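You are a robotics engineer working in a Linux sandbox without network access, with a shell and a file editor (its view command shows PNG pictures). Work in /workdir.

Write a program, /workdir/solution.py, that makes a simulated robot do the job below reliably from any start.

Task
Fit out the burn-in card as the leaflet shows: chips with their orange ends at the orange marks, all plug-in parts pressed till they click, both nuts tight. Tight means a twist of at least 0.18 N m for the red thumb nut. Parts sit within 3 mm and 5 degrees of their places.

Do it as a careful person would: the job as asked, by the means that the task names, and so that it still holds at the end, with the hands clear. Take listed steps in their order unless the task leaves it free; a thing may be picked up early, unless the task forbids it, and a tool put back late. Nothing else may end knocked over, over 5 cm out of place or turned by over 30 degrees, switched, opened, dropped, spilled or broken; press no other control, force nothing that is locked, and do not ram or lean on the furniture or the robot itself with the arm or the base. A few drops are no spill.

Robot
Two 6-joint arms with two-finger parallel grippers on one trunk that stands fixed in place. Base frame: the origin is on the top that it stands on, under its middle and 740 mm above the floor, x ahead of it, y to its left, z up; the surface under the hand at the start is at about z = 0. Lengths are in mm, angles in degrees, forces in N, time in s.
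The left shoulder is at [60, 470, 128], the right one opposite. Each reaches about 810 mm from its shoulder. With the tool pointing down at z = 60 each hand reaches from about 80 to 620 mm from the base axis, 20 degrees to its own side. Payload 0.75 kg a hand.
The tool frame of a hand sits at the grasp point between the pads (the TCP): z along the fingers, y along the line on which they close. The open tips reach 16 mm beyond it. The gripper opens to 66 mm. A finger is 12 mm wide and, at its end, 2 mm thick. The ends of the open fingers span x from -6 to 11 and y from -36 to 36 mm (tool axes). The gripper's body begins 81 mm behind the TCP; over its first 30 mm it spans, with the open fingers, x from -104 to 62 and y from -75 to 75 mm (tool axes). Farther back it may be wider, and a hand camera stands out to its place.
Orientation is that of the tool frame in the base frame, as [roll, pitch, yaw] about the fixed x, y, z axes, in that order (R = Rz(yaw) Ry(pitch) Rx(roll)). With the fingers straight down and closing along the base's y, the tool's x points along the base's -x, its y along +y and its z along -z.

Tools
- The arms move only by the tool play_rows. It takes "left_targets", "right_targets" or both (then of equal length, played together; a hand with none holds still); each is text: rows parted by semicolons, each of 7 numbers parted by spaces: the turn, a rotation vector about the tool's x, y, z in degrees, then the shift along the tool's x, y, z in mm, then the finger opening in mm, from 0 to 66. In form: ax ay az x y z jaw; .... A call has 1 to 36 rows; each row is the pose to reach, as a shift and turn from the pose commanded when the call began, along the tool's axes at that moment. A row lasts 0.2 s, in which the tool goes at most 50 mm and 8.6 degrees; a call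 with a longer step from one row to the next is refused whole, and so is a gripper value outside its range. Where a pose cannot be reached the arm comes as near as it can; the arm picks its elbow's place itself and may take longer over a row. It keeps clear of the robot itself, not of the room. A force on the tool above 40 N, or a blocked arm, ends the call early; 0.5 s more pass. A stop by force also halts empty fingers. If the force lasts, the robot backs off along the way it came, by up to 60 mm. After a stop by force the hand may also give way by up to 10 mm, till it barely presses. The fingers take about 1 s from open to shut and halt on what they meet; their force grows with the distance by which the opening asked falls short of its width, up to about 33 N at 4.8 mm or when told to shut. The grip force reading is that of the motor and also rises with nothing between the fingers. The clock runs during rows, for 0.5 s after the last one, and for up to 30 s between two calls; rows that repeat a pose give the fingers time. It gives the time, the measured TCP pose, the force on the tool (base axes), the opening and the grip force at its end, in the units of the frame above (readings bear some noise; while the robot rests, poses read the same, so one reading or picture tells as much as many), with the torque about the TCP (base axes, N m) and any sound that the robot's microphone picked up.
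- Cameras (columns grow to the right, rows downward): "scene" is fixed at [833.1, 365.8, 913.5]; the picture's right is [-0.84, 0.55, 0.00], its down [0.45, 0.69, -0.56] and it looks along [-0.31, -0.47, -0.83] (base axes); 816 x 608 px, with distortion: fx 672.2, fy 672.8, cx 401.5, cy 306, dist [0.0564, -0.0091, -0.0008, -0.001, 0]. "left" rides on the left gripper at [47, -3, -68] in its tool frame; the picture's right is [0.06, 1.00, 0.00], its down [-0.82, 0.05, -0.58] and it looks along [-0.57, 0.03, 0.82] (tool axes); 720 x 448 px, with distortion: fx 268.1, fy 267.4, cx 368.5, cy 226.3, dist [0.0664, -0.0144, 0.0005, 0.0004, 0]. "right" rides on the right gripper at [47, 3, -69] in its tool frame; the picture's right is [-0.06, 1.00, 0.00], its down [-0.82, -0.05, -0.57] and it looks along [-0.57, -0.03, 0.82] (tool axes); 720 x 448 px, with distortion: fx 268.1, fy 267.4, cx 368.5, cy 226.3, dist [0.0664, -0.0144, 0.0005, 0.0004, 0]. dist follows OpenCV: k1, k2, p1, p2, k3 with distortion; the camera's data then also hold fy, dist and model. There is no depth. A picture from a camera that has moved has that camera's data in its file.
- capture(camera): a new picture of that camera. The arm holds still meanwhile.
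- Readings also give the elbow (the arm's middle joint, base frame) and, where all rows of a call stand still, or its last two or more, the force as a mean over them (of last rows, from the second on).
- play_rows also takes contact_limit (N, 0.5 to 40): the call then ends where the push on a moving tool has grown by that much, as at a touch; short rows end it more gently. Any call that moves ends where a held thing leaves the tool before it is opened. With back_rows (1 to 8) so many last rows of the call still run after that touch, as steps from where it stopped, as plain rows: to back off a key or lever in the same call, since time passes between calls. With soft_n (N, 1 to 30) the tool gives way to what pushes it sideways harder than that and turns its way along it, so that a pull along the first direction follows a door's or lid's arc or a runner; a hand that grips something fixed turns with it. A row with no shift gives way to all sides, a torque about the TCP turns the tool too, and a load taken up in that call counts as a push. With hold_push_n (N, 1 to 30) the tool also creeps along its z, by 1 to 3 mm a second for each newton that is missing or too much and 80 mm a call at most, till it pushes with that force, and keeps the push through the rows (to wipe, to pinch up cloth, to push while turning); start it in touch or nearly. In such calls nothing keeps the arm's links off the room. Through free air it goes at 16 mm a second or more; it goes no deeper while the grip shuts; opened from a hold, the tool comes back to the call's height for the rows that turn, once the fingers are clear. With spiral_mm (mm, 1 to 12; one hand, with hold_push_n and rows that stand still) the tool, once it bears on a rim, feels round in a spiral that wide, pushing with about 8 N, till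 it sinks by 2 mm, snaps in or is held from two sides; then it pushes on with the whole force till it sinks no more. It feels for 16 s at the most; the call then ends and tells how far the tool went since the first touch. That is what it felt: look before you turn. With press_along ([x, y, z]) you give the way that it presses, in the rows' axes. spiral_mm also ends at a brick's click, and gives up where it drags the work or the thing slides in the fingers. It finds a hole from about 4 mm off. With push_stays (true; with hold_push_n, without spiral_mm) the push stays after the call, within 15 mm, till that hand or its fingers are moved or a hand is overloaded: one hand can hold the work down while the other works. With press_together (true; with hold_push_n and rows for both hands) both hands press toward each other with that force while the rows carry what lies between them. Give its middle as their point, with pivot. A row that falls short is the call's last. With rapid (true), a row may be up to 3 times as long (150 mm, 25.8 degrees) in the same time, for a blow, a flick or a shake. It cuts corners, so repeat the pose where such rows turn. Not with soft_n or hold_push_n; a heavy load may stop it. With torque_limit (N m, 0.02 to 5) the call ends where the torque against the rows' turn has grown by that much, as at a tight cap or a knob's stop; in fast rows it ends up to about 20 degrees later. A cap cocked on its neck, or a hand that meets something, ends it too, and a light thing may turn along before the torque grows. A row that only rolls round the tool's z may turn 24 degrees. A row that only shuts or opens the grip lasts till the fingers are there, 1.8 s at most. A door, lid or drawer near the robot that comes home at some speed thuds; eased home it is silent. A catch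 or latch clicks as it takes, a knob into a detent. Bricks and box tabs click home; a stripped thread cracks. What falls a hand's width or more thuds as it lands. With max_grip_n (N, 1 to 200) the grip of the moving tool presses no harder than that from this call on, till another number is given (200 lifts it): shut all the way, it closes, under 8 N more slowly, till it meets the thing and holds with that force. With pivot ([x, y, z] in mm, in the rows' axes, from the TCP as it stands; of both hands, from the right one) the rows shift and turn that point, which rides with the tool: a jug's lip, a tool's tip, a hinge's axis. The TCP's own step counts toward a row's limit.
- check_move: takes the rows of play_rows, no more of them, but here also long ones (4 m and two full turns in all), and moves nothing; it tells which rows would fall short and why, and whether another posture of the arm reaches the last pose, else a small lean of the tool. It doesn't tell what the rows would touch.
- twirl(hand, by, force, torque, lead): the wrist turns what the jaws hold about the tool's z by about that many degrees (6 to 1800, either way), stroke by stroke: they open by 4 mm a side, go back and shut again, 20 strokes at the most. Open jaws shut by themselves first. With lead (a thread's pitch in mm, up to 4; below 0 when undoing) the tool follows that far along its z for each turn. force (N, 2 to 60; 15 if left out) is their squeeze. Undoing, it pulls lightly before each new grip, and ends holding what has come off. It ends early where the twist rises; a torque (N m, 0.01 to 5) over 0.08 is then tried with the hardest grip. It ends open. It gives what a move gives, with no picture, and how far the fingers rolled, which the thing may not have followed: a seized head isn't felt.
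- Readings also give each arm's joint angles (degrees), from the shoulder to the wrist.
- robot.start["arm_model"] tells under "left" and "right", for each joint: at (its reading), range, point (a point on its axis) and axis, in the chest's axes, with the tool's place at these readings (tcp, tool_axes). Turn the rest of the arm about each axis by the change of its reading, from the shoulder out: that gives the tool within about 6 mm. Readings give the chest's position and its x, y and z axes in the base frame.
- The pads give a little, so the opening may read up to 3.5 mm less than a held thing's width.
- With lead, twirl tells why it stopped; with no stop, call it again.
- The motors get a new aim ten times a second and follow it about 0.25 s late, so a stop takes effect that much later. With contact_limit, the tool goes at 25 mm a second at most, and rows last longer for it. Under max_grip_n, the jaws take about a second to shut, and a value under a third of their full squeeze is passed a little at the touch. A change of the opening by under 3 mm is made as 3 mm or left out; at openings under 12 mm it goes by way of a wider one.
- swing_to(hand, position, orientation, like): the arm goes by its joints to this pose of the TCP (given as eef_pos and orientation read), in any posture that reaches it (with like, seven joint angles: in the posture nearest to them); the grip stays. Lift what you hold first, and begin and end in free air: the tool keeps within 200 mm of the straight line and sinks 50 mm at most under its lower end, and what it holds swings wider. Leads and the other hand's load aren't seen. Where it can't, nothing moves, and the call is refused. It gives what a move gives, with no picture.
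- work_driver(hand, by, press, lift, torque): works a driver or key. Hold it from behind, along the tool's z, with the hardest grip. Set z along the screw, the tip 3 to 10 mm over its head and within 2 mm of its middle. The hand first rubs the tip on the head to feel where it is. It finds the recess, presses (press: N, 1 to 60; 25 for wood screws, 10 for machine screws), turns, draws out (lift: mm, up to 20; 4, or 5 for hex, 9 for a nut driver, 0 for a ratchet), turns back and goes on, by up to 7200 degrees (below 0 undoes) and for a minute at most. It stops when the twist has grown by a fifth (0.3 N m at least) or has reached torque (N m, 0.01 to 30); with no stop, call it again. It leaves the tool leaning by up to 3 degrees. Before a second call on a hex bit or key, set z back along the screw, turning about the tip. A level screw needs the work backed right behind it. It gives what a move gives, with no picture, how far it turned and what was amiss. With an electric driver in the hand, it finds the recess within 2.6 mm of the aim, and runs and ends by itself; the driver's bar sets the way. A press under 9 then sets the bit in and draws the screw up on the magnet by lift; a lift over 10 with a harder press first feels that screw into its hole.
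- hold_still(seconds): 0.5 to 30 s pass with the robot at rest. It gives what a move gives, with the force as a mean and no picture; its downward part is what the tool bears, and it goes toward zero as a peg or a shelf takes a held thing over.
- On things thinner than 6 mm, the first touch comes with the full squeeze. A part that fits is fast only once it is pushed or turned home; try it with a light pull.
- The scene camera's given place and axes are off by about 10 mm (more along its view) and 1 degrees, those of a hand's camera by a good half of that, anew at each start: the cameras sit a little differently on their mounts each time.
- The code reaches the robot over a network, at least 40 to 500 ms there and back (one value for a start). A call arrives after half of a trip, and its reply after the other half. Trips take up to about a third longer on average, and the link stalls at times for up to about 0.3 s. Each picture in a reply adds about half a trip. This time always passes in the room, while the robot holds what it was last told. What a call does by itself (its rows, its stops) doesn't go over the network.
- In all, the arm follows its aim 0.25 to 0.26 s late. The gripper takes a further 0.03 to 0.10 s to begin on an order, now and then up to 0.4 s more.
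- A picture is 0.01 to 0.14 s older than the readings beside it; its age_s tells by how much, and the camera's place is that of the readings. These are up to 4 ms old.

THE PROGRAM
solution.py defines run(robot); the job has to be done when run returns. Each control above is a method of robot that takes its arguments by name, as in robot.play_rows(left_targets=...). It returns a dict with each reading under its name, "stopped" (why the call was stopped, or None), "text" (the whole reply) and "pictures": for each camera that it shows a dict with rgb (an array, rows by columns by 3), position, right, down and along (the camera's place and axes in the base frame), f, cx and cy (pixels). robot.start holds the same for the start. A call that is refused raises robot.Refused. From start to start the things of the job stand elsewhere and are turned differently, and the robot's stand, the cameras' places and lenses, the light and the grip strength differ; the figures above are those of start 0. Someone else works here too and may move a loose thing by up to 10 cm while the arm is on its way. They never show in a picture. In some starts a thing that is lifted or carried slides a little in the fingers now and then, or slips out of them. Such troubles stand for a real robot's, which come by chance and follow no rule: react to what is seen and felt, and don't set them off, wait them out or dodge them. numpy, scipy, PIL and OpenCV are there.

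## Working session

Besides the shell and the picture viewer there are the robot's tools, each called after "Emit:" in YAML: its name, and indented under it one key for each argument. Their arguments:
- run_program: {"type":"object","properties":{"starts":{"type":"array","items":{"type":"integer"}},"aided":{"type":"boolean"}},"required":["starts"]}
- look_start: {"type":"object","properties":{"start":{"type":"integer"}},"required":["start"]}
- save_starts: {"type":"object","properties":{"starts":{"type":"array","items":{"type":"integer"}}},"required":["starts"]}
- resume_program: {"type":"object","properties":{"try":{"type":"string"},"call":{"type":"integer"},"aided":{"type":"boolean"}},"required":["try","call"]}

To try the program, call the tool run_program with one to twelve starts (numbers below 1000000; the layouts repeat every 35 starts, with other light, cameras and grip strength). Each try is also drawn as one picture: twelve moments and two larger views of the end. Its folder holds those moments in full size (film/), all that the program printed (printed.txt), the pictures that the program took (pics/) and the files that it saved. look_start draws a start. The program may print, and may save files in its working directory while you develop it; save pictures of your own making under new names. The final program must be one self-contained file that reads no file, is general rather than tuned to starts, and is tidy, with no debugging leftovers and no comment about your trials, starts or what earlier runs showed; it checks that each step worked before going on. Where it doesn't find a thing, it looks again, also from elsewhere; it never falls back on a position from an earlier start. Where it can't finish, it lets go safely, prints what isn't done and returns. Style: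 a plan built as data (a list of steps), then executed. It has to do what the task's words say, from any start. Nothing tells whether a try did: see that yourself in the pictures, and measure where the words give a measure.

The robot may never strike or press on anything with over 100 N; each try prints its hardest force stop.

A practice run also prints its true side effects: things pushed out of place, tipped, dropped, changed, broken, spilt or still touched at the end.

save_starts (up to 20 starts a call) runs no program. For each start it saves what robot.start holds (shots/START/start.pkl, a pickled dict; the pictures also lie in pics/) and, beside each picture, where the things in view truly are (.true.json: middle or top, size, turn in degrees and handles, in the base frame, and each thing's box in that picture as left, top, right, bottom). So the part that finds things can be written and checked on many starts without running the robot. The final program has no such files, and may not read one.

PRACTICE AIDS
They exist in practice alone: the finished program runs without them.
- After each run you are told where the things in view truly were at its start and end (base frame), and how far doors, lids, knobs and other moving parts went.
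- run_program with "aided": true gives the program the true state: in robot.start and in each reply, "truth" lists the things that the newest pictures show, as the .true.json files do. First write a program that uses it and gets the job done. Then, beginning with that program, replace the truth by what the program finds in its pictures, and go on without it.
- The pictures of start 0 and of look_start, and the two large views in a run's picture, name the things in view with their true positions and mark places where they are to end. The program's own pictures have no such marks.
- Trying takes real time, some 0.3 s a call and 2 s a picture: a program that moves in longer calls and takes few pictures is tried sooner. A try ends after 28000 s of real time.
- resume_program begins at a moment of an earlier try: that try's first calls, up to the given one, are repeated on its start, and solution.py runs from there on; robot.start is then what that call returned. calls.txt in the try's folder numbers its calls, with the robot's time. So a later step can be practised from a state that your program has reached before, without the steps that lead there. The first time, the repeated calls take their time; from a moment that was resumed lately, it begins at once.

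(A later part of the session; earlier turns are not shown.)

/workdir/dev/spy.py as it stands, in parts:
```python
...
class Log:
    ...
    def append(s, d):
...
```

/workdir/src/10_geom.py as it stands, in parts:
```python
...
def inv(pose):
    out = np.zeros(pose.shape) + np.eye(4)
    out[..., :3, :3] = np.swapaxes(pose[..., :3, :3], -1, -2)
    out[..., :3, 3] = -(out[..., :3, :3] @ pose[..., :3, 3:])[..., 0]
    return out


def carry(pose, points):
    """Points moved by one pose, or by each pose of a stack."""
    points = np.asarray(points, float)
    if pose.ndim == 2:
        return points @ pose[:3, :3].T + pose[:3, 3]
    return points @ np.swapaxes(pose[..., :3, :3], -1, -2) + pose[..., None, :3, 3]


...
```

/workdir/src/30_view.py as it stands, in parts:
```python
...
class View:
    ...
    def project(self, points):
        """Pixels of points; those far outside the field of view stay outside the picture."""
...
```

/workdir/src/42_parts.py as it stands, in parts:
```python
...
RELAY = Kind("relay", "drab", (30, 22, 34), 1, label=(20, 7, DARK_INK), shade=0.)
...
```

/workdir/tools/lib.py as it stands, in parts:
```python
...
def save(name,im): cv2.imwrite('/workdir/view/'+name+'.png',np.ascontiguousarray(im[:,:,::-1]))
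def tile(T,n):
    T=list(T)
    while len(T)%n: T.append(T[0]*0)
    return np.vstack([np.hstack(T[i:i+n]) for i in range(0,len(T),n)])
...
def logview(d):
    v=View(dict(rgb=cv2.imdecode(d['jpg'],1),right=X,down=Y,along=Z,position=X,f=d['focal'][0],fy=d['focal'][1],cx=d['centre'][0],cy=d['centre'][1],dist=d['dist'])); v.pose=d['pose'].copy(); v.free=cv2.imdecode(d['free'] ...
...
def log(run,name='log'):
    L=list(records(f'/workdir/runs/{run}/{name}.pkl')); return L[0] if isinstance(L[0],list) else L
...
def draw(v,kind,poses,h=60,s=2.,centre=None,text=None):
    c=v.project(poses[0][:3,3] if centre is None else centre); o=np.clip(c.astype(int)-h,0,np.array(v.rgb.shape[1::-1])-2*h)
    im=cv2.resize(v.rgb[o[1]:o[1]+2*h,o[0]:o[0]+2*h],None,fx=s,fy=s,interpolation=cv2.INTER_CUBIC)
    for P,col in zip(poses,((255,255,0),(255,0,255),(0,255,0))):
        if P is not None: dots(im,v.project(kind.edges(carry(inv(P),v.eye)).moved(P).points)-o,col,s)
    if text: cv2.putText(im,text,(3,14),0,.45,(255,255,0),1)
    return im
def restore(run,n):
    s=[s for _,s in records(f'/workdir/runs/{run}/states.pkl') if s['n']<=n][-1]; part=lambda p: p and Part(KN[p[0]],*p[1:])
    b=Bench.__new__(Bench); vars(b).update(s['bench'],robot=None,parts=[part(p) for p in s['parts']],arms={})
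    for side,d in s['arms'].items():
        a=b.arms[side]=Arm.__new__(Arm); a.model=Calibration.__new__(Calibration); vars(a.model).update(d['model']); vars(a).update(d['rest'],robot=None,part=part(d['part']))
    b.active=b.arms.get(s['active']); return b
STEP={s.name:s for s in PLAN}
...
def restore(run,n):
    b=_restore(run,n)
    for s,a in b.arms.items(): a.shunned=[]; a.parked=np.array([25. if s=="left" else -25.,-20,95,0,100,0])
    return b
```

```bash
cd /workdir; cat dev/spy.py dev/full.py; cat tools/lib.py; cat tools/tr.sh; ls runs | tail -30; ls runs/028_start39 | head -20
```

```text
# ================================================================ DEV
import os, pickle, sys, time, traceback
np.set_printoptions(precision=1, suppress=True, linewidth=200)
TRACE = open("trace.txt", "w", buffering=1)
def trace(*a): print("%d %.0fs" % (SPY.n, SPY.t), *a, file=TRACE)
class Log:
    def __init__(s, name): s.f = open(name, "wb")
    def append(s, d):
        d.setdefault("n", SPY.n); pickle.dump(d, s.f); s.f.flush(); t = d.get("tag")
        ln = lambda T: np.degrees(np.arccos(np.clip(-T[2, 2], -1, 1)))
        if t == "move":
            m = d["move"]; trace("move", d["kind"], d["pose"][:3, 3], "z", d["pose"][:3, 2], *(("NONE",) if m is None else (m[0], "w%d" % m[2], carry(m[1], TIP), "%.0f>%.0f c%.1f" % (ln(d["pose"] @ m[1]), ln(m[3] @ m[1]), m[5]), "final" if m[4] else m[3][:3, 3])))
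        elif t == "hold": trace("  hold", offset(d["was"], d["hold"]), offset(d["was"], d["slid"]), d["hits"])
        elif t == "refit": trace("  refit", d["kind"][:6], "n%d m%.2f tilt%.0f" % (d["count"], d["score"], d["tilt"]), *(() if d["pose"] is None else (d["pose"][:3, 3], "moved %.0f" % apart(d["was"], d["pose"])[0])))
        elif t == "cardfit": trace("  card", offset(BENCH[0].card, d["pose"]), d["hits"], d["seen"])
        elif t in ("line", "touch", "press", "down", "off", "label", "note"): trace("  " + t, *["%s=%s" % (k, round(v, 1) if isinstance(v, float) else np.round(v * 100) if k == "contrast" else v) for k, v in d.items() if k not in ("tag", "n")])
class Spy:
    n = t = 0; truth = None
    def attach(s, robot):
        s.r = robot; s.start = robot.start; s.Refused = robot.Refused; s.truth = robot.start.get("truth")
    def __getattr__(s, name):
        def call(**k):
            r = getattr(s.r, name)(**k)
            s.n += 1
            s.last = r; s.truth = r.get("truth", s.truth); s.t = r.get("time", s.t)
            extra = [l for l in r["text"].split("\n") if l and not l.startswith(("left", "right", "time", "chest", "truth", "stops so far"))] if name != "capture" else []
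            if extra: trace("TEXT", name, extra)
            if r.get("stopped"): trace("STOP", name, r["stopped"])
            return r
        return call
SPY = Spy(); LOG = Log("log.pkl"); CALLS = Log("calls.pkl")
_play = Arm.play
def spy_play(self, aims, jaw=None, rest=0, **o):
    q0 = self.q.copy()
    try: return _play(self, aims, jaw, rest, **o)
    finally: CALLS.append(dict(side=self.side, q0=q0, q=self.q.copy(), aims=np.array(aims), force=self.force, torque=SPY.last.get(self.side + "_wrist_torque"), width=self.width, extra=sys._getframe(1).f_code.co_name + "<" + sys._getframe(2).f_code.co_name + "<" + sys._getframe(3).f_code.co_name, tool=self.tool))
Arm.play = spy_play
def keep(tag, view, **more):
    LOG.append(dict(tag=tag, jpg=cv2.imencode(".jpg", view.rgb, [cv2.IMWRITE_JPEG_QUALITY, 98, cv2.IMWRITE_JPEG_SAMPLING_FACTOR, cv2.IMWRITE_JPEG_SAMPLING_FACTOR_444])[1], pose=view.pose.copy(), free=cv2.imencode(".png", view.free)[1], focal=view.focal, centre=view.centre, dist=view.dist, **more))
_cap = Arm.capture
def spy_cap(self):
    q0 = self.q.copy(); v = _cap(self)
    keep("view", v, side=self.side, q=self.q.copy(), q0=q0, tool=self.tool, opening=v.opening, who=sys._getframe(1).f_code.co_name, who2=sys._getframe(2).f_code.co_name, who3=sys._getframe(3).f_code.co_name,
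         parts=[(p.kind.name, p.pose.copy(), p.site) for p in BENCH[0].parts], held=self.part and (self.part.kind.name, self.grasped), truth=SPY.truth)
    return v
Arm.capture = spy_cap
_scene = Bench.scene
def spy_scene(b):
    v = _scene(b); keep("scene", v, who=sys._getframe(1).f_code.co_name, parts=[(p.kind.name, p.pose.copy(), p.site) for p in b.parts], truth=SPY.truth); return v
Bench.scene = spy_scene
BENCH = []
_bear = Bench.take_bearings
def spy_bear(b):
    _bear(b); LOG.append(dict(tag="room", card=b.card, leaflet=b.leaflet, trays=b.trays, table=b.table, scene=b.scene_pose, fixtures=b.fixtures, truth=SPY.truth))
Bench.take_bearings = spy_bear
def state(b):
    part = lambda p: p and (p.kind.name, p.pose, p.oriented, p.site, p.seat, p.turned)
    return dict(n=SPY.n, parts=[part(p) for p in b.parts], active=b.active and b.active.side, bench={k: v for k, v in vars(b).items() if k not in ("robot", "arms", "parts", "active")},
                arms={s: dict(part=part(a.part), model=vars(a.model), rest={k: v for k, v in vars(a).items() if k not in ("robot", "part", "model")}) for s, a in b.arms.items()})
def restore(s, robot):
    K = {k.name: k for k in KINDS}; part = lambda p: p and Part(K[p[0]], *p[1:])
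    b = Bench.__new__(Bench); vars(b).update(s["bench"], robot=robot, parts=[part(p) for p in s["parts"]], arms={})
    for side, d in s["arms"].items():
        a = b.arms[side] = Arm.__new__(Arm); a.model = Calibration.__new__(Calibration); vars(a.model).update(d["model"]); vars(a).update(d["rest"], robot=robot, part=part(d["part"]))
    b.active = b.arms.get(s["active"]); return b
STATES = open("states.pkl", "wb")
def checkpoint(b, name): pickle.dump((name, state(b)), STATES); STATES.flush(); trace("==", name)
def records(path):
    with open(path, "rb") as f:
        while True:
            try: yield pickle.load(f)
            except EOFError: return
def begin(robot):
    SPY.attach(robot)
    if os.path.exists("/workdir/resume.txt") and robot.start["time"] > 0:
        name, n = open("/workdir/resume.txt").read().split()
        s = [s for _, s in records(f"/workdir/runs/{name}/states.pkl") if s["n"] == int(n)][-1]; b = restore(s, SPY); SPY.n = s["n"]
        LOG.append(dict(tag="room", card=b.card, leaflet=b.leaflet, trays=b.trays, table=b.table, scene=b.scene_pose, truth=None))
    else: b = Bench(SPY)
    BENCH.append(b); return b
SKIP = ()
DROPS = {}
if os.path.exists("/workdir/drops.txt"): DROPS = eval(open("/workdir/drops.txt").read())
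RNG = np.random.default_rng(0); DROP = [0.]
_follow = Arm.follow
def drop_follow(self, path, speed, jaw=None):
    if self.part and sys._getframe(1).f_code.co_name == "travel" and len(path) > 20 and RNG.random() < DROP[0]:
        k = int(len(path) * min(1, .3 + .85 * RNG.random()))
        _follow(self, path[:k], speed, jaw); trace("FORCED DROP", self.part.kind.name, (self.tool @ self.hold)[:3, 3], carry(inv(BENCH[0].card), (self.tool @ self.hold)[:3, 3]))
        self.play([self.aim], self.width + 14, rest=2); raise Mishap("forced drop")
    return _follow(self, path, speed, jaw)
Arm.follow = drop_follow
def run(robot):
    global RNG
    t0 = time.time(); bench, mishaps, troubled, failed = begin(robot), collections.Counter(), False, []
    name = os.getcwd().split("start")[-1]; trace(os.getcwd(), sys.argv, [k for k in robot.start if "eef" not in k][:30])
    key = round(robot.start["left_eef_pos"][0] + robot.start["right_eef_pos"][1]); RNG = np.random.default_rng(abs(key)); DROP[0] = DROPS.get(key, DROPS.get(key + 1, DROPS.get(key - 1, DROPS.get("all", 0.)))); trace("key", key, DROP)
    try:
        while undone := [step for step in PLAN if step.name not in bench.done and step not in failed and step.name not in SKIP]:
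            step = undone[0]
            try:
                if troubled: checkpoint(bench, "recover"); recover(bench)
                troubled = False
                checkpoint(bench, str(step))
                step.action(bench, step)
                bench.note_done(step.name)
            except Exception as mishap:
                if not isinstance(mishap, (Mishap, robot.Refused)): traceback.print_exc(file=TRACE); print("CRASH")
                print(SPY.n, step.name[-6:], str(mishap).replace("stopped: stopped in row", "")[:64]); trace("MISHAP", mishap); bench.note_mishap()
                mishaps[step], troubled = mishaps[step] + (str(mishap) != "forced drop"), True
                if mishaps[step] >= 4: failed.append(step)
                if len(failed) > 1 or SPY.t > 4300: break
        withdraw(bench)
    except Exception:
        traceback.print_exc(file=TRACE); print(traceback.format_exc()[-300:])
    checkpoint(bench, "end"); print("FAILED" if failed else "ok", [s.name for s in failed], "calls", SPY.n, "sim %d real %d cpu %d" % (SPY.t, time.time() - t0, time.process_time()))
import glob,pickle,json,sys,os,time
LOG=[]
for _f in sorted(glob.glob('/workdir/src/[0-9]*.py')): exec(compile(open(_f).read(),_f,'exec'))
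np.set_printoptions(precision=2,suppress=True,linewidth=200)
def shot(i): return pickle.load(open(f'/workdir/shots/{i}/start.pkl','rb'))
def truth(i):
    seen={}
    for c in ['scene','left','right']:
        for th in json.load(open(f'/workdir/shots/{i}/pics/000_{c}.true.json'))['things']: seen[(th['name'],tuple(th['centre']))]=th
    return list(seen.values())
def save(name,im): cv2.imwrite('/workdir/view/'+name+'.png',np.ascontiguousarray(im[:,:,::-1]))
def tile(T,n):
    T=list(T)
    while len(T)%n: T.append(T[0]*0)
    return np.vstack([np.hstack(T[i:i+n]) for i in range(0,len(T),n)])
def dots(im,uv,col=(255,0,0),s=1,r=1):
    for u in np.reshape(uv,(-1,2)):
        if np.abs(u).max()<3000: cv2.circle(im,(int(((u[0]+.5)*s-.5)*16),int(((u[1]+.5)*s-.5)*16)),int(16*r),col,-1,cv2.LINE_AA,4)
    return im
def reading(r,side):
    T=shift(r[side+'_eef_pos']); T[:3,:3]=Rotation.from_euler('xyz',r[side+'_orientation'],degrees=True).as_matrix(); return T
SH={'left':np.array([60,470,128.]),'right':np.array([60,-470,128.])}
def logview(d):
    v=View(dict(rgb=cv2.imdecode(d['jpg'],1),right=X,down=Y,along=Z,position=X,f=d['focal'][0],fy=d['focal'][1],cx=d['centre'][0],cy=d['centre'][1],dist=d['dist'])); v.pose=d['pose'].copy(); v.free=cv2.imdecode(d['free'],0); return v
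def records(path):
    with open(path,'rb') as f:
        while True:
            try: yield pickle.load(f)
            except EOFError: return
def log(run,name='log'):
    L=list(records(f'/workdir/runs/{run}/{name}.pkl')); return L[0] if isinstance(L[0],list) else L
KN={k.name:k for k in KINDS}
def bench_at(room,d,card=None):
    b=Bench.__new__(Bench); b.card,b.leaflet,b.trays,b.table=(room['card'] if card is None else card),room['leaflet'],room['trays'],room['table']; b.fixtures=[]; b.lost=[]; b.done={s for n,p,s in d["parts"]}
    class A:
        part=None
        def __init__(s,y): s.model=s; s.y=y
        def base(s): return shift(60,s.y,128)
    b.arms={'left':A(470),'right':A(-470)}; b.parts=[Part(KN[n],p.copy(),False,s) for n,p,s in d['parts']]; return b
def draw(v,kind,poses,h=60,s=2.,centre=None,text=None):
    c=v.project(poses[0][:3,3] if centre is None else centre); o=np.clip(c.astype(int)-h,0,np.array(v.rgb.shape[1::-1])-2*h)
    im=cv2.resize(v.rgb[o[1]:o[1]+2*h,o[0]:o[0]+2*h],None,fx=s,fy=s,interpolation=cv2.INTER_CUBIC)
    for P,col in zip(poses,((255,255,0),(255,0,255),(0,255,0))):
        if P is not None: dots(im,v.project(kind.edges(carry(inv(P),v.eye)).moved(P).points)-o,col,s)
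    if text: cv2.putText(im,text,(3,14),0,.45,(255,255,0),1)
    return im
def restore(run,n):
    s=[s for _,s in records(f'/workdir/runs/{run}/states.pkl') if s['n']<=n][-1]; part=lambda p: p and Part(KN[p[0]],*p[1:])
    b=Bench.__new__(Bench); vars(b).update(s['bench'],robot=None,parts=[part(p) for p in s['parts']],arms={})
    for side,d in s['arms'].items():
        a=b.arms[side]=Arm.__new__(Arm); a.model=Calibration.__new__(Calibration); vars(a.model).update(d['model']); vars(a).update(d['rest'],robot=None,part=part(d['part']))
    b.active=b.arms.get(s['active']); return b
STEP={s.name:s for s in PLAN}
_restore=restore
def restore(run,n):
    b=_restore(run,n)
    for s,a in b.arms.items(): a.shunned=[]; a.parked=np.array([25. if s=="left" else -25.,-20,95,0,100,0])
    return b
#!/bin/bash
# tr.sh RUN a b [pattern to drop]
awk -v a=$2 -v b=$3 '$1>=a && $1<=b' /workdir/runs/$1/trace.txt | grep -v "TEXT${4:+\|$4}" | sed 's/ [0-9]*s  */ /; s/note what=//; s/  */ /g; s/\[ /[/g' | cut -c1-${W:-130}
025_start48
025_start49
025_start51
025_start53
025_start57
026_start30
026_start31
026_start32
026_start33
026_start34
026_start36
026_start38
026_start40
026_start58
026_start59
026_start62
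026_start84
027_start30
028_start35
028_start39
028_start42
028_start44
028_start45
028_start46
028_start47
028_start52
028_start54
028_start65
028_start71
028_start75
calls.pkl
calls.txt
film
film.png
log.pkl
pics
printed.txt
solution.py
states.pkl
trace.txt
```

```bash
cd /workdir/tools; grep -n "==" ../runs/028_start39/trace.txt | tail -8; W=170 ./tr.sh 028_start39 1750 1800
```

```text
409:1285 2233s == white load module at R3
433:1368 2374s == blue load module at R4
449:1416 2452s == fuse holder at F1
478:1536 2676s == fuse holder at F2
508:1647 2878s == relay at K1
547:1799 3150s == shorting plug at J1
567:1890 3303s == shorting plug at J2
597:1992 3493s == end
1750 hold [0.3 -0. -0. -0.1 -0. -0. ] [0.3 -0. -0. -0.1 -0. -0. ] [(31, 34), (31, 34)]
1750 card [0.4 -0.1 0.2 0.1 -0.2 -0. ] 56 65
1757 hold [0.3 0. 0.1 -0.1 0.1 -0.1] [0.2 -0. -0.9 -0.1 -1.5 0. ] [(32, 34), (34, 37)]
1757 card [0.4 -0.3 -0.2 0.2 -0.3 0.1] 55 66
1761 line hop=(0, 0) error=[0.3 -0.5 4.2 0.1 -0.3 -0.3]
1765 touch below=1.4 error=[-0.3 0.4 -1.4 0. 0.5 -0.3]
1767 hold [0.4 -0. 0.1 0. 0.2 -0.1] [0.4 0. 0.1 0. 0.3 -0.1] [(34, 34), (34, 34)]
1767 touch below=2.2 corner=2.0 error=[-0.3 0.6 -2.2 -0.2 0.7 -0.3] clicked=False
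1768 press force=14 strayed=[-0. -0.2 -1. ] read=[10. -8.1 18.7] clicked=False
1769 press force=18 strayed=[0. -0.3 -1.5] read=[-1.7 -0.5 19.7] clicked=False
1770 press force=21 strayed=[0. -0.3 -1.9] read=[-5.7 3. 24.2] clicked=False
1771 press force=24 strayed=[-0.2 -0.1 -2.5] read=[-8. 2.5 26.5] clicked=False
1771 pressed left=2.8 clicked=False
1777 card [0.1 -0. 0.4 -0. -0.2 -0. ] 119 131
1786 tamp over=3.8 lean=30.2
1787 press force=12 strayed=[0. 0.1 -0.3] read=[6.6 -6.5 18. ] clicked=False
1788 press force=18 strayed=[-3.7 -1. -2.2] read=[1.7 -2.3 24.3] clicked=False
1796 tamp over=2.4 lean=30.2
1797 press force=12 strayed=[-0.4 1.3 -0.7] read=[9.5 -9.2 18.9] clicked=True
1799 == shorting plug at J1
```

```bash
cd /workdir/tools; cat tilts.py; cat > e_.py <<'EOF'
from lib import *
L=log('028_start39')
V=[d for d in L if d['tag']=='view' and d['n']>=1745]
for d in V[:14]:
    t=[x for x in (d['truth'] or {}).get('things',[]) if 'relay' in x['name']] if isinstance(d['truth'],dict) else [x for x in d['truth'] if 'relay' in x['name']]
    print(d['n'],d['who'],d['who2'],d['side'],t)
EOF
python3 e_.py
```

```text
from lib import *
cnt=collections.Counter()
for run in sorted(sum((glob.glob(f'/workdir/runs/{p}*') for p in sys.argv[1:]),[])):
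    last={}
    for d in records(run+'/log.pkl'):
        if d.get('tag')=='view' and d['truth']:
            c=[t for t in d['truth'] if 'card' in t['name']]
            if not c: continue
            C=shift(*c[0]['centre'][:2],0)@turn(2,c[0]['yaw']-90); sites={s for n,p,s in d['parts'] if s}
            for t in d['truth']:
                p=carry(inv(C),t['centre'])
                for s in sites:
                    st=STEP[s]
                    if st.action is plug_in and np.linalg.norm(p[:2]-st.seat[:2,3])<6 and abs(p[2]-st.seat[2,3])<7: last[s]=(t['tilt'],(p-st.seat[:3,3]).round(1),d['n'])
    for s,v in last.items(): cnt[s[0],round(v[0])]+=1
    bad={s:v for s,v in last.items() if v[0]>2}
    if bad: print(run[-11:],bad)
print(sorted(cnt.items()))
1750 line_up entries left []
1757 line_up entries left []
1767 entries insert left []
1777 tamp insert left []
1801 look_at look_anew left []
1803 look_at look_anew left []
1805 pick fetch left []
1829 set_down fetch left []
1843 look_at look_anew left []
1848 pick fetch right []
1867 line_up entries right []
1870 line_up entries right []
1887 entries insert right []
1895 look_at look_anew left []
```

```bash
cd /workdir/tools; cat > e_.py <<'EOF'
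from lib import *
L=log('028_start39')
V=[d for d in L if d['tag']=='view' and d['n']>=1745]
print([t['name'] for t in V[3]['truth']]); print(V[3]['truth'][3])
b=restore('028_start39',1799); P=b.card@STEP['K1'].seat
T=[]
for d in V:
    v=logview(d); uv=v.project(P[:3,3])
    if 40<uv[0]<680 and 40<uv[1]<408 and carry(inv(v.pose),P[:3,3])[2]>30 and len(T)<8: T.append(draw(v,RELAY,[P],h=60,s=2.5,text=str(d['n'])+d['side']))
save('a',tile(T,4))
EOF
python3 e_.py
```

```text
['burn-in card', 'heat sink', 'heat sink', 'heat sink', 'heat sink', 'clamp bar', 'chip carrier', 'chip carrier', 'chip carrier', 'chip carrier', 'yellow load module', 'red load module', 'white load module', 'blue load module', 'orange fuse holder', 'orange fuse holder']
{'name': 'heat sink', 'centre': [419.0, -96.0, 48.0], 'size': [36.0, 44.0, 28.0], 'yaw': 90.0, 'tilt': 0, 'foot_top_z': [34.0, 62.0]}
```

View /workdir/view/a.png

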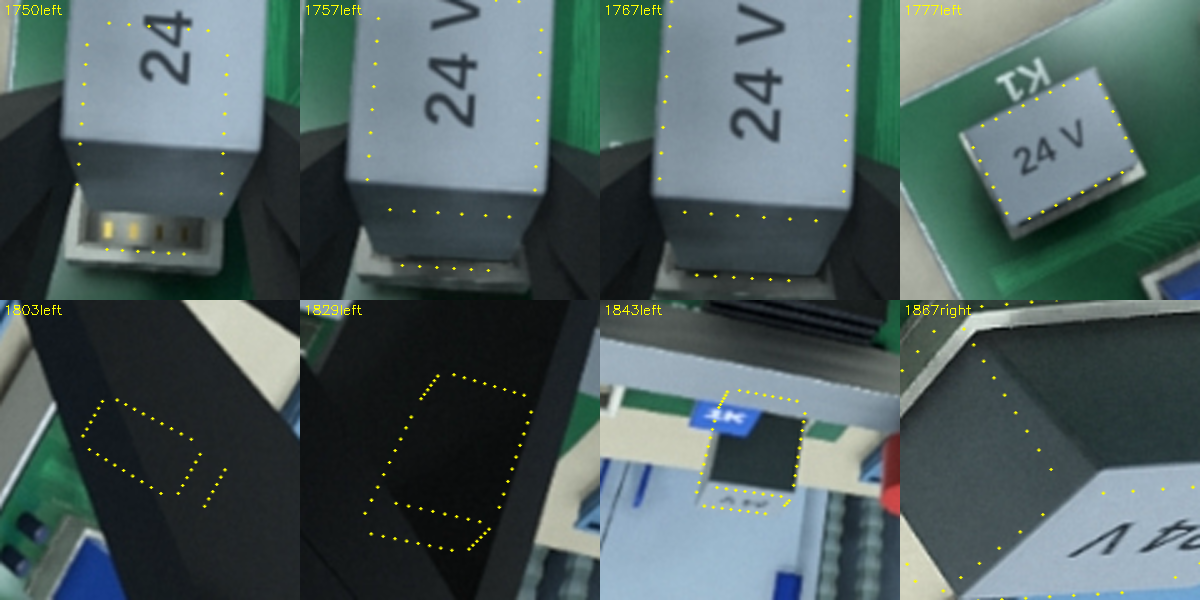

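```bash
cd /workdir; cat src/10_geom.py; sed -n 95,221p src/30_view.py
```

```text
# ---------------------------------------------------------------- geometry

X, Y, Z = np.eye(3)
CORNERS = np.array(list(itertools.product((-.5, .5), repeat=3)))


def unit(v):
    return v / np.maximum(np.linalg.norm(v, axis=-1, keepdims=True), 1e-12)


def shift(x, y=None, z=None):
    """Pose(s) of a pure translation, from a vector or from three numbers."""
    v = np.asarray(x if y is None else (x, y, z), float)
    pose = np.zeros(v.shape[:-1] + (4, 4)) + np.eye(4)
    pose[..., :3, 3] = v
    return pose


def turn(axis, angle):
    """Pose(s) of a turn about axis 0, 1 or 2."""
    a = np.radians(np.asarray(angle, float))
    i, j = (axis + 1) % 3, (axis + 2) % 3
    pose = np.zeros(a.shape + (4, 4)) + np.eye(4)
    pose[..., i, i] = pose[..., j, j] = np.cos(a)
    pose[..., j, i] = np.sin(a)
    pose[..., i, j] = -np.sin(a)
    return pose


def twist(v):
    """Pose(s) from a shift and a rotation vector, six numbers each."""
    v = np.asarray(v, float)
    pose = shift(v[..., :3])
    pose[..., :3, :3] = Rotation.from_rotvec(v[..., 3:].reshape(-1, 3), degrees=True).as_matrix().reshape(v.shape[:-1] + (3, 3))
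    return pose


def untwist(pose):
    turned = Rotation.from_matrix(pose[..., :3, :3]).as_rotvec(degrees=True)
    return np.concatenate([pose[..., :3, 3], turned], -1)


def frame(x, y, z, origin=(0, 0, 0)):
    pose = shift(origin)
    pose[:3, :3] = Rotation.from_matrix(np.column_stack([x, y, z])).as_matrix()
    return pose


def inv(pose):
    out = np.zeros(pose.shape) + np.eye(4)
    out[..., :3, :3] = np.swapaxes(pose[..., :3, :3], -1, -2)
    out[..., :3, 3] = -(out[..., :3, :3] @ pose[..., :3, 3:])[..., 0]
    return out


def carry(pose, points):
    """Points moved by one pose, or by each pose of a stack."""
    points = np.asarray(points, float)
    if pose.ndim == 2:
        return points @ pose[:3, :3].T + pose[:3, 3]
    return points @ np.swapaxes(pose[..., :3, :3], -1, -2) + pose[..., None, :3, 3]


def nudge(pose, v):
    """The pose(s) shifted, and turned about their own origin, along the base axes."""
    out = twist(v) @ pose
    out[..., :3, 3] = pose[..., :3, 3] + np.asarray(v)[..., :3]
    return out


def offset(pose, other):
    """The nudge that brings a pose to the other one."""
    v = untwist(other @ inv(pose))
    v[..., :3] = other[..., :3, 3] - pose[..., :3, 3]
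    return v


def apart(pose, other):
    """Distance and angle between two poses."""
    v = offset(pose, other)
    return np.linalg.norm(v[..., :3], axis=-1), np.linalg.norm(v[..., 3:], axis=-1)


def heading(v):
    return np.degrees(np.arctan2(v[..., 1], v[..., 0]))

                cv2.polylines(view.free, [outline], True, 0, 2 * margin + 1, shift=4)
        return view

    def likeness(self, colour):
        if not self.colours:
            self.colours.update(colour_maps(self.smooth))
        return self.colours[colour]

    def tinted(self, colour):
        """The same picture in grey, bright where it has that colour."""
        view = copy.copy(self)
        view.smooth = cv2.cvtColor(self.likeness(colour), cv2.COLOR_GRAY2RGB).astype(np.float32)
        return view

    def outline(self, solid):
        """The outline of as much of a solid as lies before the camera, in sixteenths of a pixel; or None."""
        depths = carry(inv(self.pose), solid)[:, 2] - 10
        ahead = depths > 0
        shares = depths[ahead, None] / (depths[ahead, None] - depths[~ahead])
        cuts = solid[ahead, None] + shares[..., None] * (solid[~ahead] - solid[ahead, None])
        points = np.vstack([solid[ahead], cuts.reshape(-1, 3)])
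        return cv2.convexHull(np.round(self.project(points) * 16).astype(np.int32)) if ahead.any() else None


@dataclass
class Edges:
    """Points on a model's edges. Where `tint` is set, that mix of colours falls towards `outward`."""
    points: np.ndarray
    along: np.ndarray
    outward: np.ndarray
    tint: np.ndarray

    @staticmethod
    def line(start, end, outward, count, tint=(0, 0, 0), trim=.85):
        start, end = np.asarray(start, float), np.asarray(end, float)
        steps = .5 + trim * ((np.arange(count) + .5) / count - .5)
        rows = [np.tile(np.asarray(v, float), (count, 1)) for v in (unit(end - start), outward, tint)]
        return Edges(start + steps[:, None] * (end - start), *rows)

    @staticmethod
    def join(pieces):
        return Edges(*(np.concatenate(c) for c in zip(*((e.points, e.along, e.outward, e.tint) for e in pieces))))

    def moved(self, pose):
        spin = pose[:3, :3].T
        return Edges(carry(pose, self.points), self.along @ spin, self.outward @ spin, self.tint)

    def only(self, keep):
        return Edges(self.points[keep], self.along[keep], self.outward[keep], self.tint[keep])


def seek_edges(view, edges, radius):
    """Searches across each edge point. Gives image normals, offsets in pixels, strengths and visibility."""
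    pixels = view.project(edges.points)
    along = unit(view.project(edges.points + .3 * edges.along) - pixels)
    normal = along[:, ::-1] * (-1, 1)
    normal *= np.where(((view.project(edges.points + .3 * edges.outward) - pixels) * normal).sum(1) < 0, -1, 1)[:, None]
    steps = np.arange(-radius - 1, radius + 1.01, .5)
    across = pixels[:, None] + normal[:, None] * steps[:, None]
    profile = sum(view.sample(across + k * along[:, None]) for k in (-1.5, 0, 1.5)) / 3
    free = view.sample(across, view.free, nearest=True) > 0
    fall = profile[:, :-2] - profile[:, 2:]
    response = np.where(edges.tint.any(1)[:, None], (fall * edges.tint[:, None]).sum(2), np.linalg.norm(fall, axis=2))
    before, peak, after = response[:, :-2], response[:, 1:-1], response[:, 2:]
    steps = steps[2:-2]
    score = np.where((peak >= before) & (peak >= after) & free[:, :-4] & free[:, 4:], peak, 0)
    best = np.arange(len(pixels)), (score * np.exp(-.5 * (steps / radius) ** 2)).argmax(1)
    curve = np.minimum(before[best] - 2 * peak[best] + after[best], -1e-6)
    found = steps[best[1]] + np.clip(.25 * (before[best] - after[best]) / curve, -.5, .5)
    middle = len(steps) // 2 + 2
    return normal, found, score[best], free[:, middle - 2:middle + 3].all(1)


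def edge_support(view, edges, moves):
    """How clearly a picture shows each edge point after each move: up to 1, and about 0 in clutter or out of sight."""
    pixels = view.project(carry(moves, edges.points))
    along = 1.6 * unit(view.project(carry(moves, edges.points + .3 * edges.along)) - pixels)
    across, lengthwise = (np.linalg.norm(view.sample(pixels + step) - view.sample(pixels - step), axis=-1)
                          for step in (along[..., ::-1] * (-1, 1), along))
    return (across - lengthwise) / (across + lengthwise + 12) * view.sample(pixels, view.free, nearest=True)


@dataclass
class Fit:
    pose: np.ndarray
    information: np.ndarray
    hits: int
    seen: int

    @property
    def share(self):
        return self.hits / max(self.seen, 1)


def fit_edges(views, model, pose, spread, radii, least=3., prior=None):
    """Fits the pose of a model, given as model(eye) -> Edges in its own frame, to pictures.

    `spread` tells how far each of the six nudges from `prior` (the start, if left out) is likely to go.
    """
    prior = pose if prior is None else prior
    stiffness = np.diag(1 / np.asarray(spread, float) ** 2) if np.ndim(spread) == 1 else np.linalg.inv(spread)
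    information, hits, seen = np.zeros((6, 6)), 0, 0
    for radius in radii:
        rows, gaps, seen = [np.zeros((0, 6))], [np.zeros(0)], 0
        for view in views:
            edges = model(carry(inv(pose), view.eye)).moved(pose)
            edges = edges.only(view.shows(edges.points)) if len(edges.points) else edges
            if not len(edges.points):
                continue
            normal, found, strength, visible = seek_edges(view, edges, radius)
            good = visible & (strength > least)
            points = edges.points[good]
            slope = view.project(points[:, None] + .05 * np.eye(3)) - view.project(points)[:, None]
            slope = (slope * normal[good][:, None]).sum(2) / .05
            rows.append(np.hstack([slope, np.radians(np.cross(points - pose[:3, 3], slope))]))
            gaps.append(found[good])
            seen += visible.sum()
        rows, gaps = np.vstack(rows), np.concatenate(gaps)
        strayed, step, noise = offset(prior, pose), np.zeros(6), max(.5, radius / 4)
        for _ in range(5):
            weights = 1 / (noise ** 2 + (gaps - rows @ step) ** 2)
            information = rows.T @ (rows * weights[:, None])
            step = np.linalg.solve(information + stiffness, rows.T @ (weights * gaps) - stiffness @ strayed)
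        pose = nudge(pose, step)
        hits = int((np.abs(gaps - rows @ step) < .8).sum())
    return Fit(pose, information, hits, int(seen))
```

```bash
cd /workdir; cat src/68_finding.py; cat src/80_bench.py
```

```text
# ---------------------------------------------------------------- finding and measuring parts


def match(view, kind, poses):
    """For each pose: how well the colours in and around the part's outline agree, and what share of it shows."""
    eyes = carry(inv(poses), [view.eye])[:, 0]
    rims = kind.rims.only(slice(None, None, 2))
    rim = kind.facing(eyes)[:, ::2].prod(-1) < 0
    across = unit(np.cross(rims.along, rims.points - eyes[:, None]))
    across *= np.sign((across * rims.outward).sum(-1, keepdims=True))
    width = 2.2 * np.maximum(1, np.linalg.norm(eyes, axis=1) / view.focal[0])[:, None, None]
    inner, outer = (view.project(carry(poses, rims.points + way * width * across)) for way in (-1, 1))
    shown = rim * view.sample(inner, view.free, nearest=True) * view.sample(outer, view.free, nearest=True)
    inside, outside = (view.sample(pixels, view.likeness(kind.colour)) / 100 for pixels in (inner, outer))
    step = ramp(np.linalg.norm(view.sample(inner) - view.sample(outer), axis=-1), 10, 45)
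    score = ((.5 * inside + .5 * (inside - outside).clip(0) * step + .2 * step) * shown).sum(1) / (1.2 * shown.sum(1) + 1e-6)
    for x, y, z, length, width, colour in kind.marks:
        pixels = view.project(carry(poses, block(shift(x, y, z), (.5 * length, .6 * width, 0))[::2]))
        marked = view.sample(pixels, view.likeness(colour)).mean(1) / 100
        score += .3 * (marked - .7) * (unit(eyes)[:, 2] > .3) - .04 * (unit(eyes)[:, 2] <= .3)
    return score - .12 * (kind.squat and not kind.marks) * (np.abs(poses[:, 2, 2]) < .7), shown.sum(1) / rim.sum(1).clip(1)


def off_shade(view, kind, pose):
    """By how much the part's upper face is too bright or too dark for its kind, against the ground: from 0 to 1."""
    if kind.shade is None:
        return 0.
    solid = kind.solid(pose)
    top = solid[np.argsort(-solid[:, 2])[:kind.sides]]
    ring = pose[:3, 3] + carry(turn(2, np.arange(0, 360, 20)), [(min(kind.size[0], 40), 0, 0)])[:, 0]
    inside, around = (view.sample(view.project(points)).max(1) for points in ((top + top.mean(0)) / 2, ring))
    ground = max(np.percentile(around, 65), .7 * np.percentile(view.rgb[::8, ::8].max(2), 85))
    return ramp(abs(np.log((np.median(inside) + 8) / (ground + 8)) - kind.shade), .2 if kind.shade > -.5 else .55, 1.2)


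def agreement(view, kind, pose):
    """The match in one picture, from 0 to about 1, or None where it shows too little of the place."""
    (score,), (shown,) = match(view, kind, pose[None])
    return score - .8 * off_shade(view, kind, pose) if shown > (.2 if kind is BAR else .55) else None


def showing(views, point, most):
    """The pictures that show a point best."""
    views = [view for view in views if view.shows(point + 8 * CORNERS).mean() > .5]
    return sorted(views, key=lambda view: np.linalg.norm(view.eye - point) / view.focal[0])[:most]


def fit_part(views, kind, pose, spread, coarse=(6, 4, 2)):
    """Fits by colour first, which shadows do not disturb, and then by the edges themselves."""
    rough = fit_edges([view.tinted(kind.colour) for view in views], kind.silhouette, pose, spread, coarse, least=8.)
    return fit_edges(views, kind.edges, rough.pose, spread, (2.5, 2, 2), least=4., prior=pose)


def seeds(view, colour, floor):
    """Points at the middles of those blobs of a colour that may be parts, widest first. `floor` tells the height at a point."""
    colour, radius = ("tan", 2.3) if colour == "chip" else (colour, 4.)
    pixels = np.stack(np.meshgrid(*(np.arange(n) for n in view.free.shape[::-1])), -1)
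    mask = view.likeness(colour) > 50
    mask = cv2.morphologyEx(mask.astype(np.uint8), cv2.MORPH_OPEN, np.ones((3, 3)))
    depth = cv2.distanceTransform(cv2.morphologyEx(mask, cv2.MORPH_CLOSE, np.ones((7, 7))) & view.free, cv2.DIST_L2, 5)
    depth = cv2.GaussianBlur(depth, (0, 0), 2)
    peaks = pixels[(depth >= cv2.dilate(depth, np.ones((13, 13)))) & (depth > 1.2)]
    if not len(peaks):
        return np.zeros((0, 3))
    points = view.at_height(peaks, np.array([[floor(point) + 12] for point in view.at_height(peaks, 30)]))
    wide = depth[peaks[:, 1], peaks[:, 0]] * np.linalg.norm(points - view.eye, axis=1) / view.focal[0]
    return points[np.argsort(-wide)][(np.sort(wide)[::-1] > radius) & (np.sort(wide)[::-1] < 36)]


def merit(views, kind, pose):
    """How well a pose explains the pictures by colours and edges, from 0 to about 1. Each picture may be a little off."""
    fits = [fit_edges([view], kind.edges, pose, (1.2, 1.2, 1.2, .3, .3, .3), (3, 2), least=4.) for view in views]
    colours = [score for view, fit in zip(views, fits) if (score := agreement(view, kind, fit.pose)) is not None]
    edges = sum(fit.hits for fit in fits) / (sum(fit.seen for fit in fits) + 6)
    return max(np.mean(colours or [0]), 0) ** .75 * edges / kind.clarity


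def doubt(kind, pose, space):
    """How unlikely a part is to rest in a pose: tilted with nothing to lean on, in the air, or inside something."""
    if kind is BAR:  # it lies on supports
        return 0.
    tilt = np.degrees(np.arccos(min(upward(pose)[2], 1)))
    slim = pose[:3, 3] + (kind.solid(pose) - pose[:3, 3]) * (.5, .5, 1)
    return ((.05 if space.uneven(pose[:3, 3], .6 * kind.size.max()) else .25) * ramp(tilt, 4, 12)
            + .3 * ramp(space.above(carry(pose, kind.skin), 2), 1, 9) + .3 * ramp(-space.above(slim, 0), 7, 20))


def locate(views, kind, point, space, seats):
    """The best pose for a part that lies anyhow near a point, with its merit.

    Guesses in all ways of lying are dropped onto what is there, and the best ones are bred on by random nudges.
    The part may also have fallen into one of its seats.
    """
    views, chance = showing(views, point, 3), np.random.default_rng(0)
    if not views:
        return 0., None

    def gaps(poses, slimmed):
        middles = poses[:, None, :3, 3]
        return space.above(middles + (carry(poses, kind.skin) - middles) * (slimmed, slimmed, 1), 0)

    def rate(poses):
        scores = np.mean([np.where(shown > .5, score, .3) for score, shown in (match(view, kind, poses) for view in views)], 0)
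        return scores - .3 * ramp(gaps(poses, 1.1), 3, 12) - .3 * ramp(-gaps(poses, .5), 5, 18)

    flat = (turn(2, np.arange(0, 360, 15))[:, None] @ kind.rests()).reshape(-1, 4, 4)
    tumbled = twist(np.hstack([np.zeros((3000, 3)), Rotation.random(3000, 0).as_rotvec(degrees=True)]))
    ray, starts = (point - views[0].eye) / (point - views[0].eye)[2], []
    searches = [(np.repeat(flat, 16, 0), 2, (1, 1, .4, .1, .1, 2.5)), (tumbled, 4, (1, 1, 1, 2.5, 2.5, 2.5))]
    for ways, count, freedom in searches[:1 + space.uneven(point, kind.size.max())]:
        aside = chance.normal(size=(len(ways), 3)) * (.2, .2, 0) * kind.size[0]
        heights = np.zeros(len(ways))
        for _ in range(3):
            poses = shift(point + aside + ray * heights[:, None]) @ ways
            heights = heights - gaps(poses, .5)
        scores = rate(poses)
        for kept, spread in ((16, 4), (8, 3), (5, 2), (4, 1.3), (3, .8)) if scores.max() > .33 else ():
            parents = poses[np.argsort(-scores)[:kept * count]]
            poses = nudge(parents, chance.normal(size=(20, len(parents), 6)) * freedom * spread)
            poses[0] = parents
            scores = rate(poses.reshape(-1, 4, 4)).reshape(20, -1)
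            poses, scores = poses[scores.argmax(0), range(len(parents))], scores.max(0)
        best = []
        for pose in poses[np.argsort(-scores)][np.sort(scores)[::-1] > .35]:
            if len(best) < count and all(apart(pose @ kind.equals, other)[1].min() > 12 for other in best):
                best.append(pose)
        starts += best
    fitted = [fit_part(views, kind, pose, [4, 4, 3, 6, 6, 8], (4, 2)).pose for pose in starts]
    rated = [(merit(views, kind, pose) - doubt(kind, pose, space), pose) for pose in fitted]
    for seat in seats[np.linalg.norm(seats[:, :3, 3] - point, axis=1) < kind.size.max()]:
        pose = fit_edges(views, kind.edges, seat, [1, 1, 2, 1, 1, 1], (4, 3, 2, 2), least=4.).pose
        rated.append((merit(views, kind, pose) + .03, pose))
    return max(rated, key=lambda item: item[0], default=(0., None))


def slide_bar(views, pose, reach):
    """The bar's pose, slid along its length to where its ends and holes show best."""
    slides, scores = np.arange(-reach, reach + .1, 1.)[:, None] * pose[:3, 0], 0
    for view in views:
        edges = BAR.edges(carry(inv(pose), view.eye))
        weights = 1 + 4 * (np.abs(edges.points[:, 0]) > 111) * np.hypot(*edges.along[:, 1:].T)
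        sharpness = min(1, view.focal[0] / np.linalg.norm(view.eye - pose[:3, 3]))
        scores = scores + sharpness * edge_support(view, edges.moved(pose), shift(slides)) @ weights
    return shift(slides[np.argmax(scores)]) @ pose


def locate_bar(views, point):
    """The best pose for the clamp bar through a point, with its merit. One picture gives its line, the others its heights."""
    near = showing(views, point, 4)
    if not near:
        return 0., None
    poses = shift(point) @ turn(2, np.arange(0, 180, 1.5))
    scores = match(near[0], BAR, poses)[0]
    if scores.max() < .35:
        return 0., None
    pixels, poses = near[0].project(carry(poses[scores.argmax()], [-80 * X, 80 * X])), []
    for heights in itertools.product(range(5, 90, 8), repeat=2):
        one, other = near[0].at_height(pixels, np.array(heights)[:, None])
        along = unit(other - one)
        poses.append(frame(along, unit(np.cross(Z, along)), unit(Z - along * along[2]), (one + other) / 2))
    poses = np.array(poses)
    scores = sum(score * shown for score, shown in (match(view, BAR, poses) for view in near)) - .3 * np.abs(poses[:, 2, 0])
    pose = poses[scores.argmax()]
    for reach in (130, 40):
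        pose = slide_bar(views, fit_part(views, BAR, pose, [4, 4, 4, 2, 2, 2]).pose, reach)
    pose = fit_part(views, BAR, pose, [3, 3, 3, 2, 2, 2], (4, 2)).pose
    return merit(views, BAR, pose), pose


def label_contrast(view, kind, pose):
    """How sharply a picture shows the part's top (pixels a millimetre), and how much a label stands out on it."""
    sight = view.eye - carry(pose, kind.size[2] / 2 * Z)
    sharpness = unit(sight) @ pose[:3, 2] * view.focal[0] / np.linalg.norm(sight)
    if kind.marks:
        x, y, z, length, width, colour = kind.marks[-1]
        points = block(pose @ shift(x, y, z), (.4 * length, .6 * width, 0))
        return sharpness * view.shows(points).all(), view.sample(view.project(points), view.likeness(colour)).mean() / 1000
    length, width, (ink, window) = kind.label
    x, y = np.meshgrid(*(np.arange(1.5 - half, half - 1.4, .5) for half in kind.size[:2] / 2))
    points = carry(pose, np.dstack([x, y, np.full(x.shape, kind.size[2] / 2)]))
    inside = (np.abs(x) < length / 2) & (np.abs(y) < width / 2)
    inked = np.log(cv2.GaussianBlur(view.sample(view.project(points)), (0, 0), 1) + 20) @ np.float32(ink)
    strokes = cv2.morphologyEx(inked, cv2.MORPH_TOPHAT, np.ones(window))[inside]
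    return sharpness * view.shows(points)[inside].all(), np.sqrt(np.mean(strokes ** 2))


# ---------------------------------------------------------------- the workplace

LEVEL = np.cos(np.radians(4))


class Bench:
    """The robot and all that it knows about its table. The card's pose anchors the frame of every measurement."""

    def __init__(self, robot):
        self.robot = robot
        self.arms = {side: Arm(robot, side) for side in ("left", "right")}
        self.card = self.leaflet = self.table = self.scene_pose = self.active = None
        self.trays, self.parts, self.fixtures = [], [], []
        self.lost = []  # where parts have gone missing
        self.card_lost = False
        self.done = set()  # names of steps

    def space(self, without=None):
        solids = card_solids(self.card) + leaflet_solids(self.leaflet) + self.fixtures
        solids += [solid for tray in self.trays for solid in tray_solids(*tray)]
        solids += [part.solid() for part in self.parts if part is not without]
        ring = carry(turn(2, np.arange(0, 360, 30)), [X])[:, 0]
        bases = [arm.model.base()[:3, 3] * (1, 1, 0) + radius * ring + top * Z
                 for arm in self.arms.values() for radius, top in ((104, 25), (78, 170))]
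        return Space(solids, bases)

    def places(self, part, anyhow=False):
        """Poses in which a part can be set down for a new grasp: on flat ground, with room around it."""
        kind, (x, y), space = part.kind, self.card[:2, 3], self.space(part)
        rests = [np.eye(4)]
        if kind is not BAR and (anyhow or not kind.squat or part.pose[2, 2] < -.5):
            rests += [turn(axis, angle) for axis in range(1 + anyhow) for angle in (90, -90)]
        room, count, spacing = (20, 300, 15) if kind is BAR else (kind.size[:2].max() / 2 + 13, 20, 70)
        poses = resting_poses(kind, space.open_spots((x - 220, y - 400), (x + 120, y + 400), room, count, spacing), rests)
        poses = poses[space.above(carry(poses, kind.rims.only(slice(None, None, 3)).points), 9) > -9.5]
        return (poses[:100, None] @ kind.equals[:2]).reshape(-1, 4, 4) if kind is BAR else poses

    def seats(self, kind):
        """The poses in which a part would stand if it fell into one of its free places, either way round."""
        seats = [shift(0, 0, step.rim / 2 * (step.action is plug_in)) @ self.card @ step.seat @ turn(2, yaw)
                 for step in PLAN if step.kind is kind and step.name not in self.done for yaw in (0, 180)]
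        return np.reshape(seats, (-1, 4, 4))

    def fitted(self, site):
        for part in self.parts:
            if part.site == site:
                return part
        raise Mishap(f"nothing is fitted at {site}")

    def forget(self, part):
        """Notes that a part is no longer where it was."""
        self.parts.remove(part)
        self.done.discard(part.site)
        self.lost.append(part.pose[:3, 3])

    def note_done(self, name):
        self.done.add(name)
        for arm in self.arms.values():
            arm.shunned = []

    def note_mishap(self):
        if self.active:
            self.active.shunned.append(self.active.q)

    def move_card(self, pose):
        """Notes that the card stands elsewhere now, with all that is on it."""
        for part in self.parts:
            if self.on_card(part.pose[:3, 3]):
                part.pose = level(pose) @ inv(self.card) @ part.pose
        self.card = level(pose)

    def find_card_again(self):
        self.use(None)
        fit = find_card(self.scene(), .4)
        if fit is None:
            raise Mishap("the card is not to be seen")
        self.move_card(fit.pose)
        self.card_lost = False

    def clear_view(self):
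        """Lifts both hands off the table's middle before anything on it is known."""
        for arm in self.arms.values():
            arm.aim = arm.q - 8 * SHOULDER
            arm.regain_aim()
            arm.travel(arm.parked, Space([block(shift(250, 0, 100), (300, 700, 200))]))

    def scene(self):
        view = View(self.robot.capture(camera="scene")["pictures"]["scene"])
        view.pose = view.pose if self.scene_pose is None else self.scene_pose
        return view

    def take_bearings(self):
        view = self.scene()
        fit = find_card(view, .55)
        if fit is None:
            raise Mishap("the card is not to be seen")
        sight = fit.pose[:3, 3] - view.eye
        self.card = level(shift(-sight * fit.pose[2, 3] / sight[2]) @ fit.pose)
        view.pose = self.scene_pose = self.card @ inv(fit.pose) @ view.pose
        self.leaflet, self.trays, self.table = find_leaflet(view), find_trays(view), find_table(view, self.card)
        if self.leaflet is None:
            raise Mishap("the leaflet is not to be seen")

    def use(self, side):
        """Gives one arm the table to itself, or parks both."""
        for arm in self.arms.values():
            if arm.side != side and not arm.parks(arm.q):
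                arm.travel(arm.parked, self.space())
        if side and self.arms[side] is not self.active:
            self.arms[side].aim_known = False  # a stop of either arm resets the aims of both
        self.active = self.arms.get(side)
        return self.active

    def learn_fingers(self, arm, view):
        """Finds where the camera sits on the hand."""
        edges = finger_edges(view.opening)
        bare = view.unmasked(arm.model.mount())
        starts = shift(steps_around(6) if not arm.model.finger_sights else np.zeros((1, 3)))
        radii = (3, 2) if arm.model.finger_sights else (16, 10, 6, 4, 3, 2)
        fit = best_fit([bare], lambda eye: edges, starts, [6, 6, 6, .6, .6, .6], radii, .9, least=6., prior=np.eye(4))
        if fit.hits >= 48:
            arm.model.add_fingers(bare, fit)
            arm.place_view(view)

    def learn_card(self, arm, view):
        """Improves an arm's calibration by a picture of the card. Gives the fit, or None where it is poor."""
        known = len(arm.model.card_sights)
        turns = steps_around(3, (3, 3, 0) if known < 2 else (1, 1, 0) if known < 6 else (0, 0, 0))
        starts = [view.pose @ twist([0, 0, 0, *step]) @ inv(view.pose) @ self.card for step in turns]
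        radii, spread = ((14, 10, 6, 4, 3, 2, 2), [30, 30, 30, 6, 6, 6]) if known < 6 else ((5, 3, 2, 2), [4, 4, 4, 1, 1, 1])
        fit = best_fit([view], card_edges, starts, spread, radii, .8)
        if fit.share < .65 or fit.hits < 60:
            return None
        arm.model.add_card(view.q, view, fit, self.card)
        arm.place_view(view)
        return fit

    def calibrate(self, side, count=9):
        """Shows the card to a hand's camera from postures that differ as much as they can."""
        arm, space = self.use(side), self.space()
        target = carry(self.card, (0, 40 * np.sign(arm.shoulder[1]), BOARD_Z))
        visited = []
        while len(arm.model.card_sights) < count:
            if len(visited) > 2 * count:
                raise Mishap(f"the {side} camera does not make out the card")
            settled = len(arm.model.card_sights) >= 3
            options = [arm.viewpoints(target, distance, (0, 15, 30, 45), space, 25 if settled else 55)
                       for distance in (200, 260, 330)]
            q, sights = (np.vstack(column) for column in zip(*options))
            novelty = np.min([np.linalg.norm((q - old) * (2, 2, 1, 1, 1, .4), axis=1) for old in visited], 0) if visited else 0
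            visited.append(q[np.argmax(novelty * (.3 + settled) - 60 * sights[:, 2] - .15 * np.abs(q - arm.q).max(1))])
            arm.travel(visited[-1], space, OPEN if len(visited) % 3 else 30., 20 if settled else 45)
            view = arm.capture()
            self.learn_fingers(arm, view)
            self.learn_card(arm, view)

    def floor(self, point):
        """The height of the card, the tray or the table under a point."""
        in_tray = any((np.abs(carry(inv(pose), point))[:2] < np.array(size) / 2).all() for pose, size in self.trays)
        return BOARD_Z if self.on_card(point) else TRAY_FLOOR * in_tray

    def on_card(self, point):
        return (np.abs(carry(inv(self.card), point)) < np.array(CARD_SIZE) / 2)[:2].all()

    def on_table(self, point):
        """Whether a loose part may be at a point: not off the table, nor on the leaflet or an arm's base."""
        leaflet = carry(inv(self.leaflet), point)
        return (cv2.pointPolygonTest(self.table, tuple(point[:2]), True) > -5 and not (leaflet[0] < 0 and abs(leaflet[1]) < 210)
                and all(np.linalg.norm((point - arm.model.base()[:3, 3])[:2]) > 95 for arm in self.arms.values()))

    def unexplained(self, view):
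        """A picture without the known things that might pass for a part. Whatever has colour may lie on a socket."""
        walls = tray_solids(self.card, CARD_SIZE[:2], BOARD_Z)[:4]
        marks = [block(self.card @ shift(MARK[0], y, BOARD_Z), (*MARK[1:], 0)) for y in CHANNELS]
        known = walls + marks + self.fixtures + [part.solid() for part in self.parts] + [np.vstack(leaflet_solids(self.leaflet))]
        view = view.without(known, 2)
        view.free &= view.without(card_solids(self.card)[1:], 2).free | (view.likeness("drab") < 30)
        return view

    def unobstructed(self, view, part):
        """A picture without the things that may hide a part, or blend with it."""
        middle, foot = part.pose[:3, 3], part.solid()[:, 2].min()
        solids = [np.vstack(leaflet_solids(self.leaflet))]
        if not self.on_card(middle) and self.on_card(view.at_height(view.project(middle * (1, 1, 0)), BOARD_Z)):
            solids.append(card_solids(self.card)[0])
        for other in self.parts:
            nearer = np.linalg.norm(other.pose[:3, 3] - view.eye) < np.linalg.norm(middle - view.eye)
            if other is not part and other.pose[2, 3] > foot and (nearer or other.kind.colour == part.kind.colour):
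                solids.append(other.solid())
        return view.without(solids)

    def missing(self):
        """How many parts of each kind are neither in sight nor in a hand."""
        known = [part.kind for part in self.parts] + [arm.part.kind for arm in self.arms.values() if arm.part]
        return {kind: kind.count - known.count(kind) for kind in KINDS if known.count(kind) < kind.count}

    def at_rest(self, kind, pose):
        """A measured pose, set level on the table or a tray if it nearly is so."""
        up, floor = upward(pose), self.floor(pose[:3, 3])
        if kind.flips and pose[2, 2] < -.5:
            pose = pose @ turn(0, 180)
        lowest = kind.solid(pose)[:, 2].min()
        if up[2] < LEVEL or kind is BAR:
            return shift(0, 0, max(0, -lowest)) @ pose
        pose = nudge(pose, [0, 0, 0, *np.degrees(np.cross(up, Z))])
        return kind.set_on(pose, floor) if lowest < floor + 2.5 else pose
```

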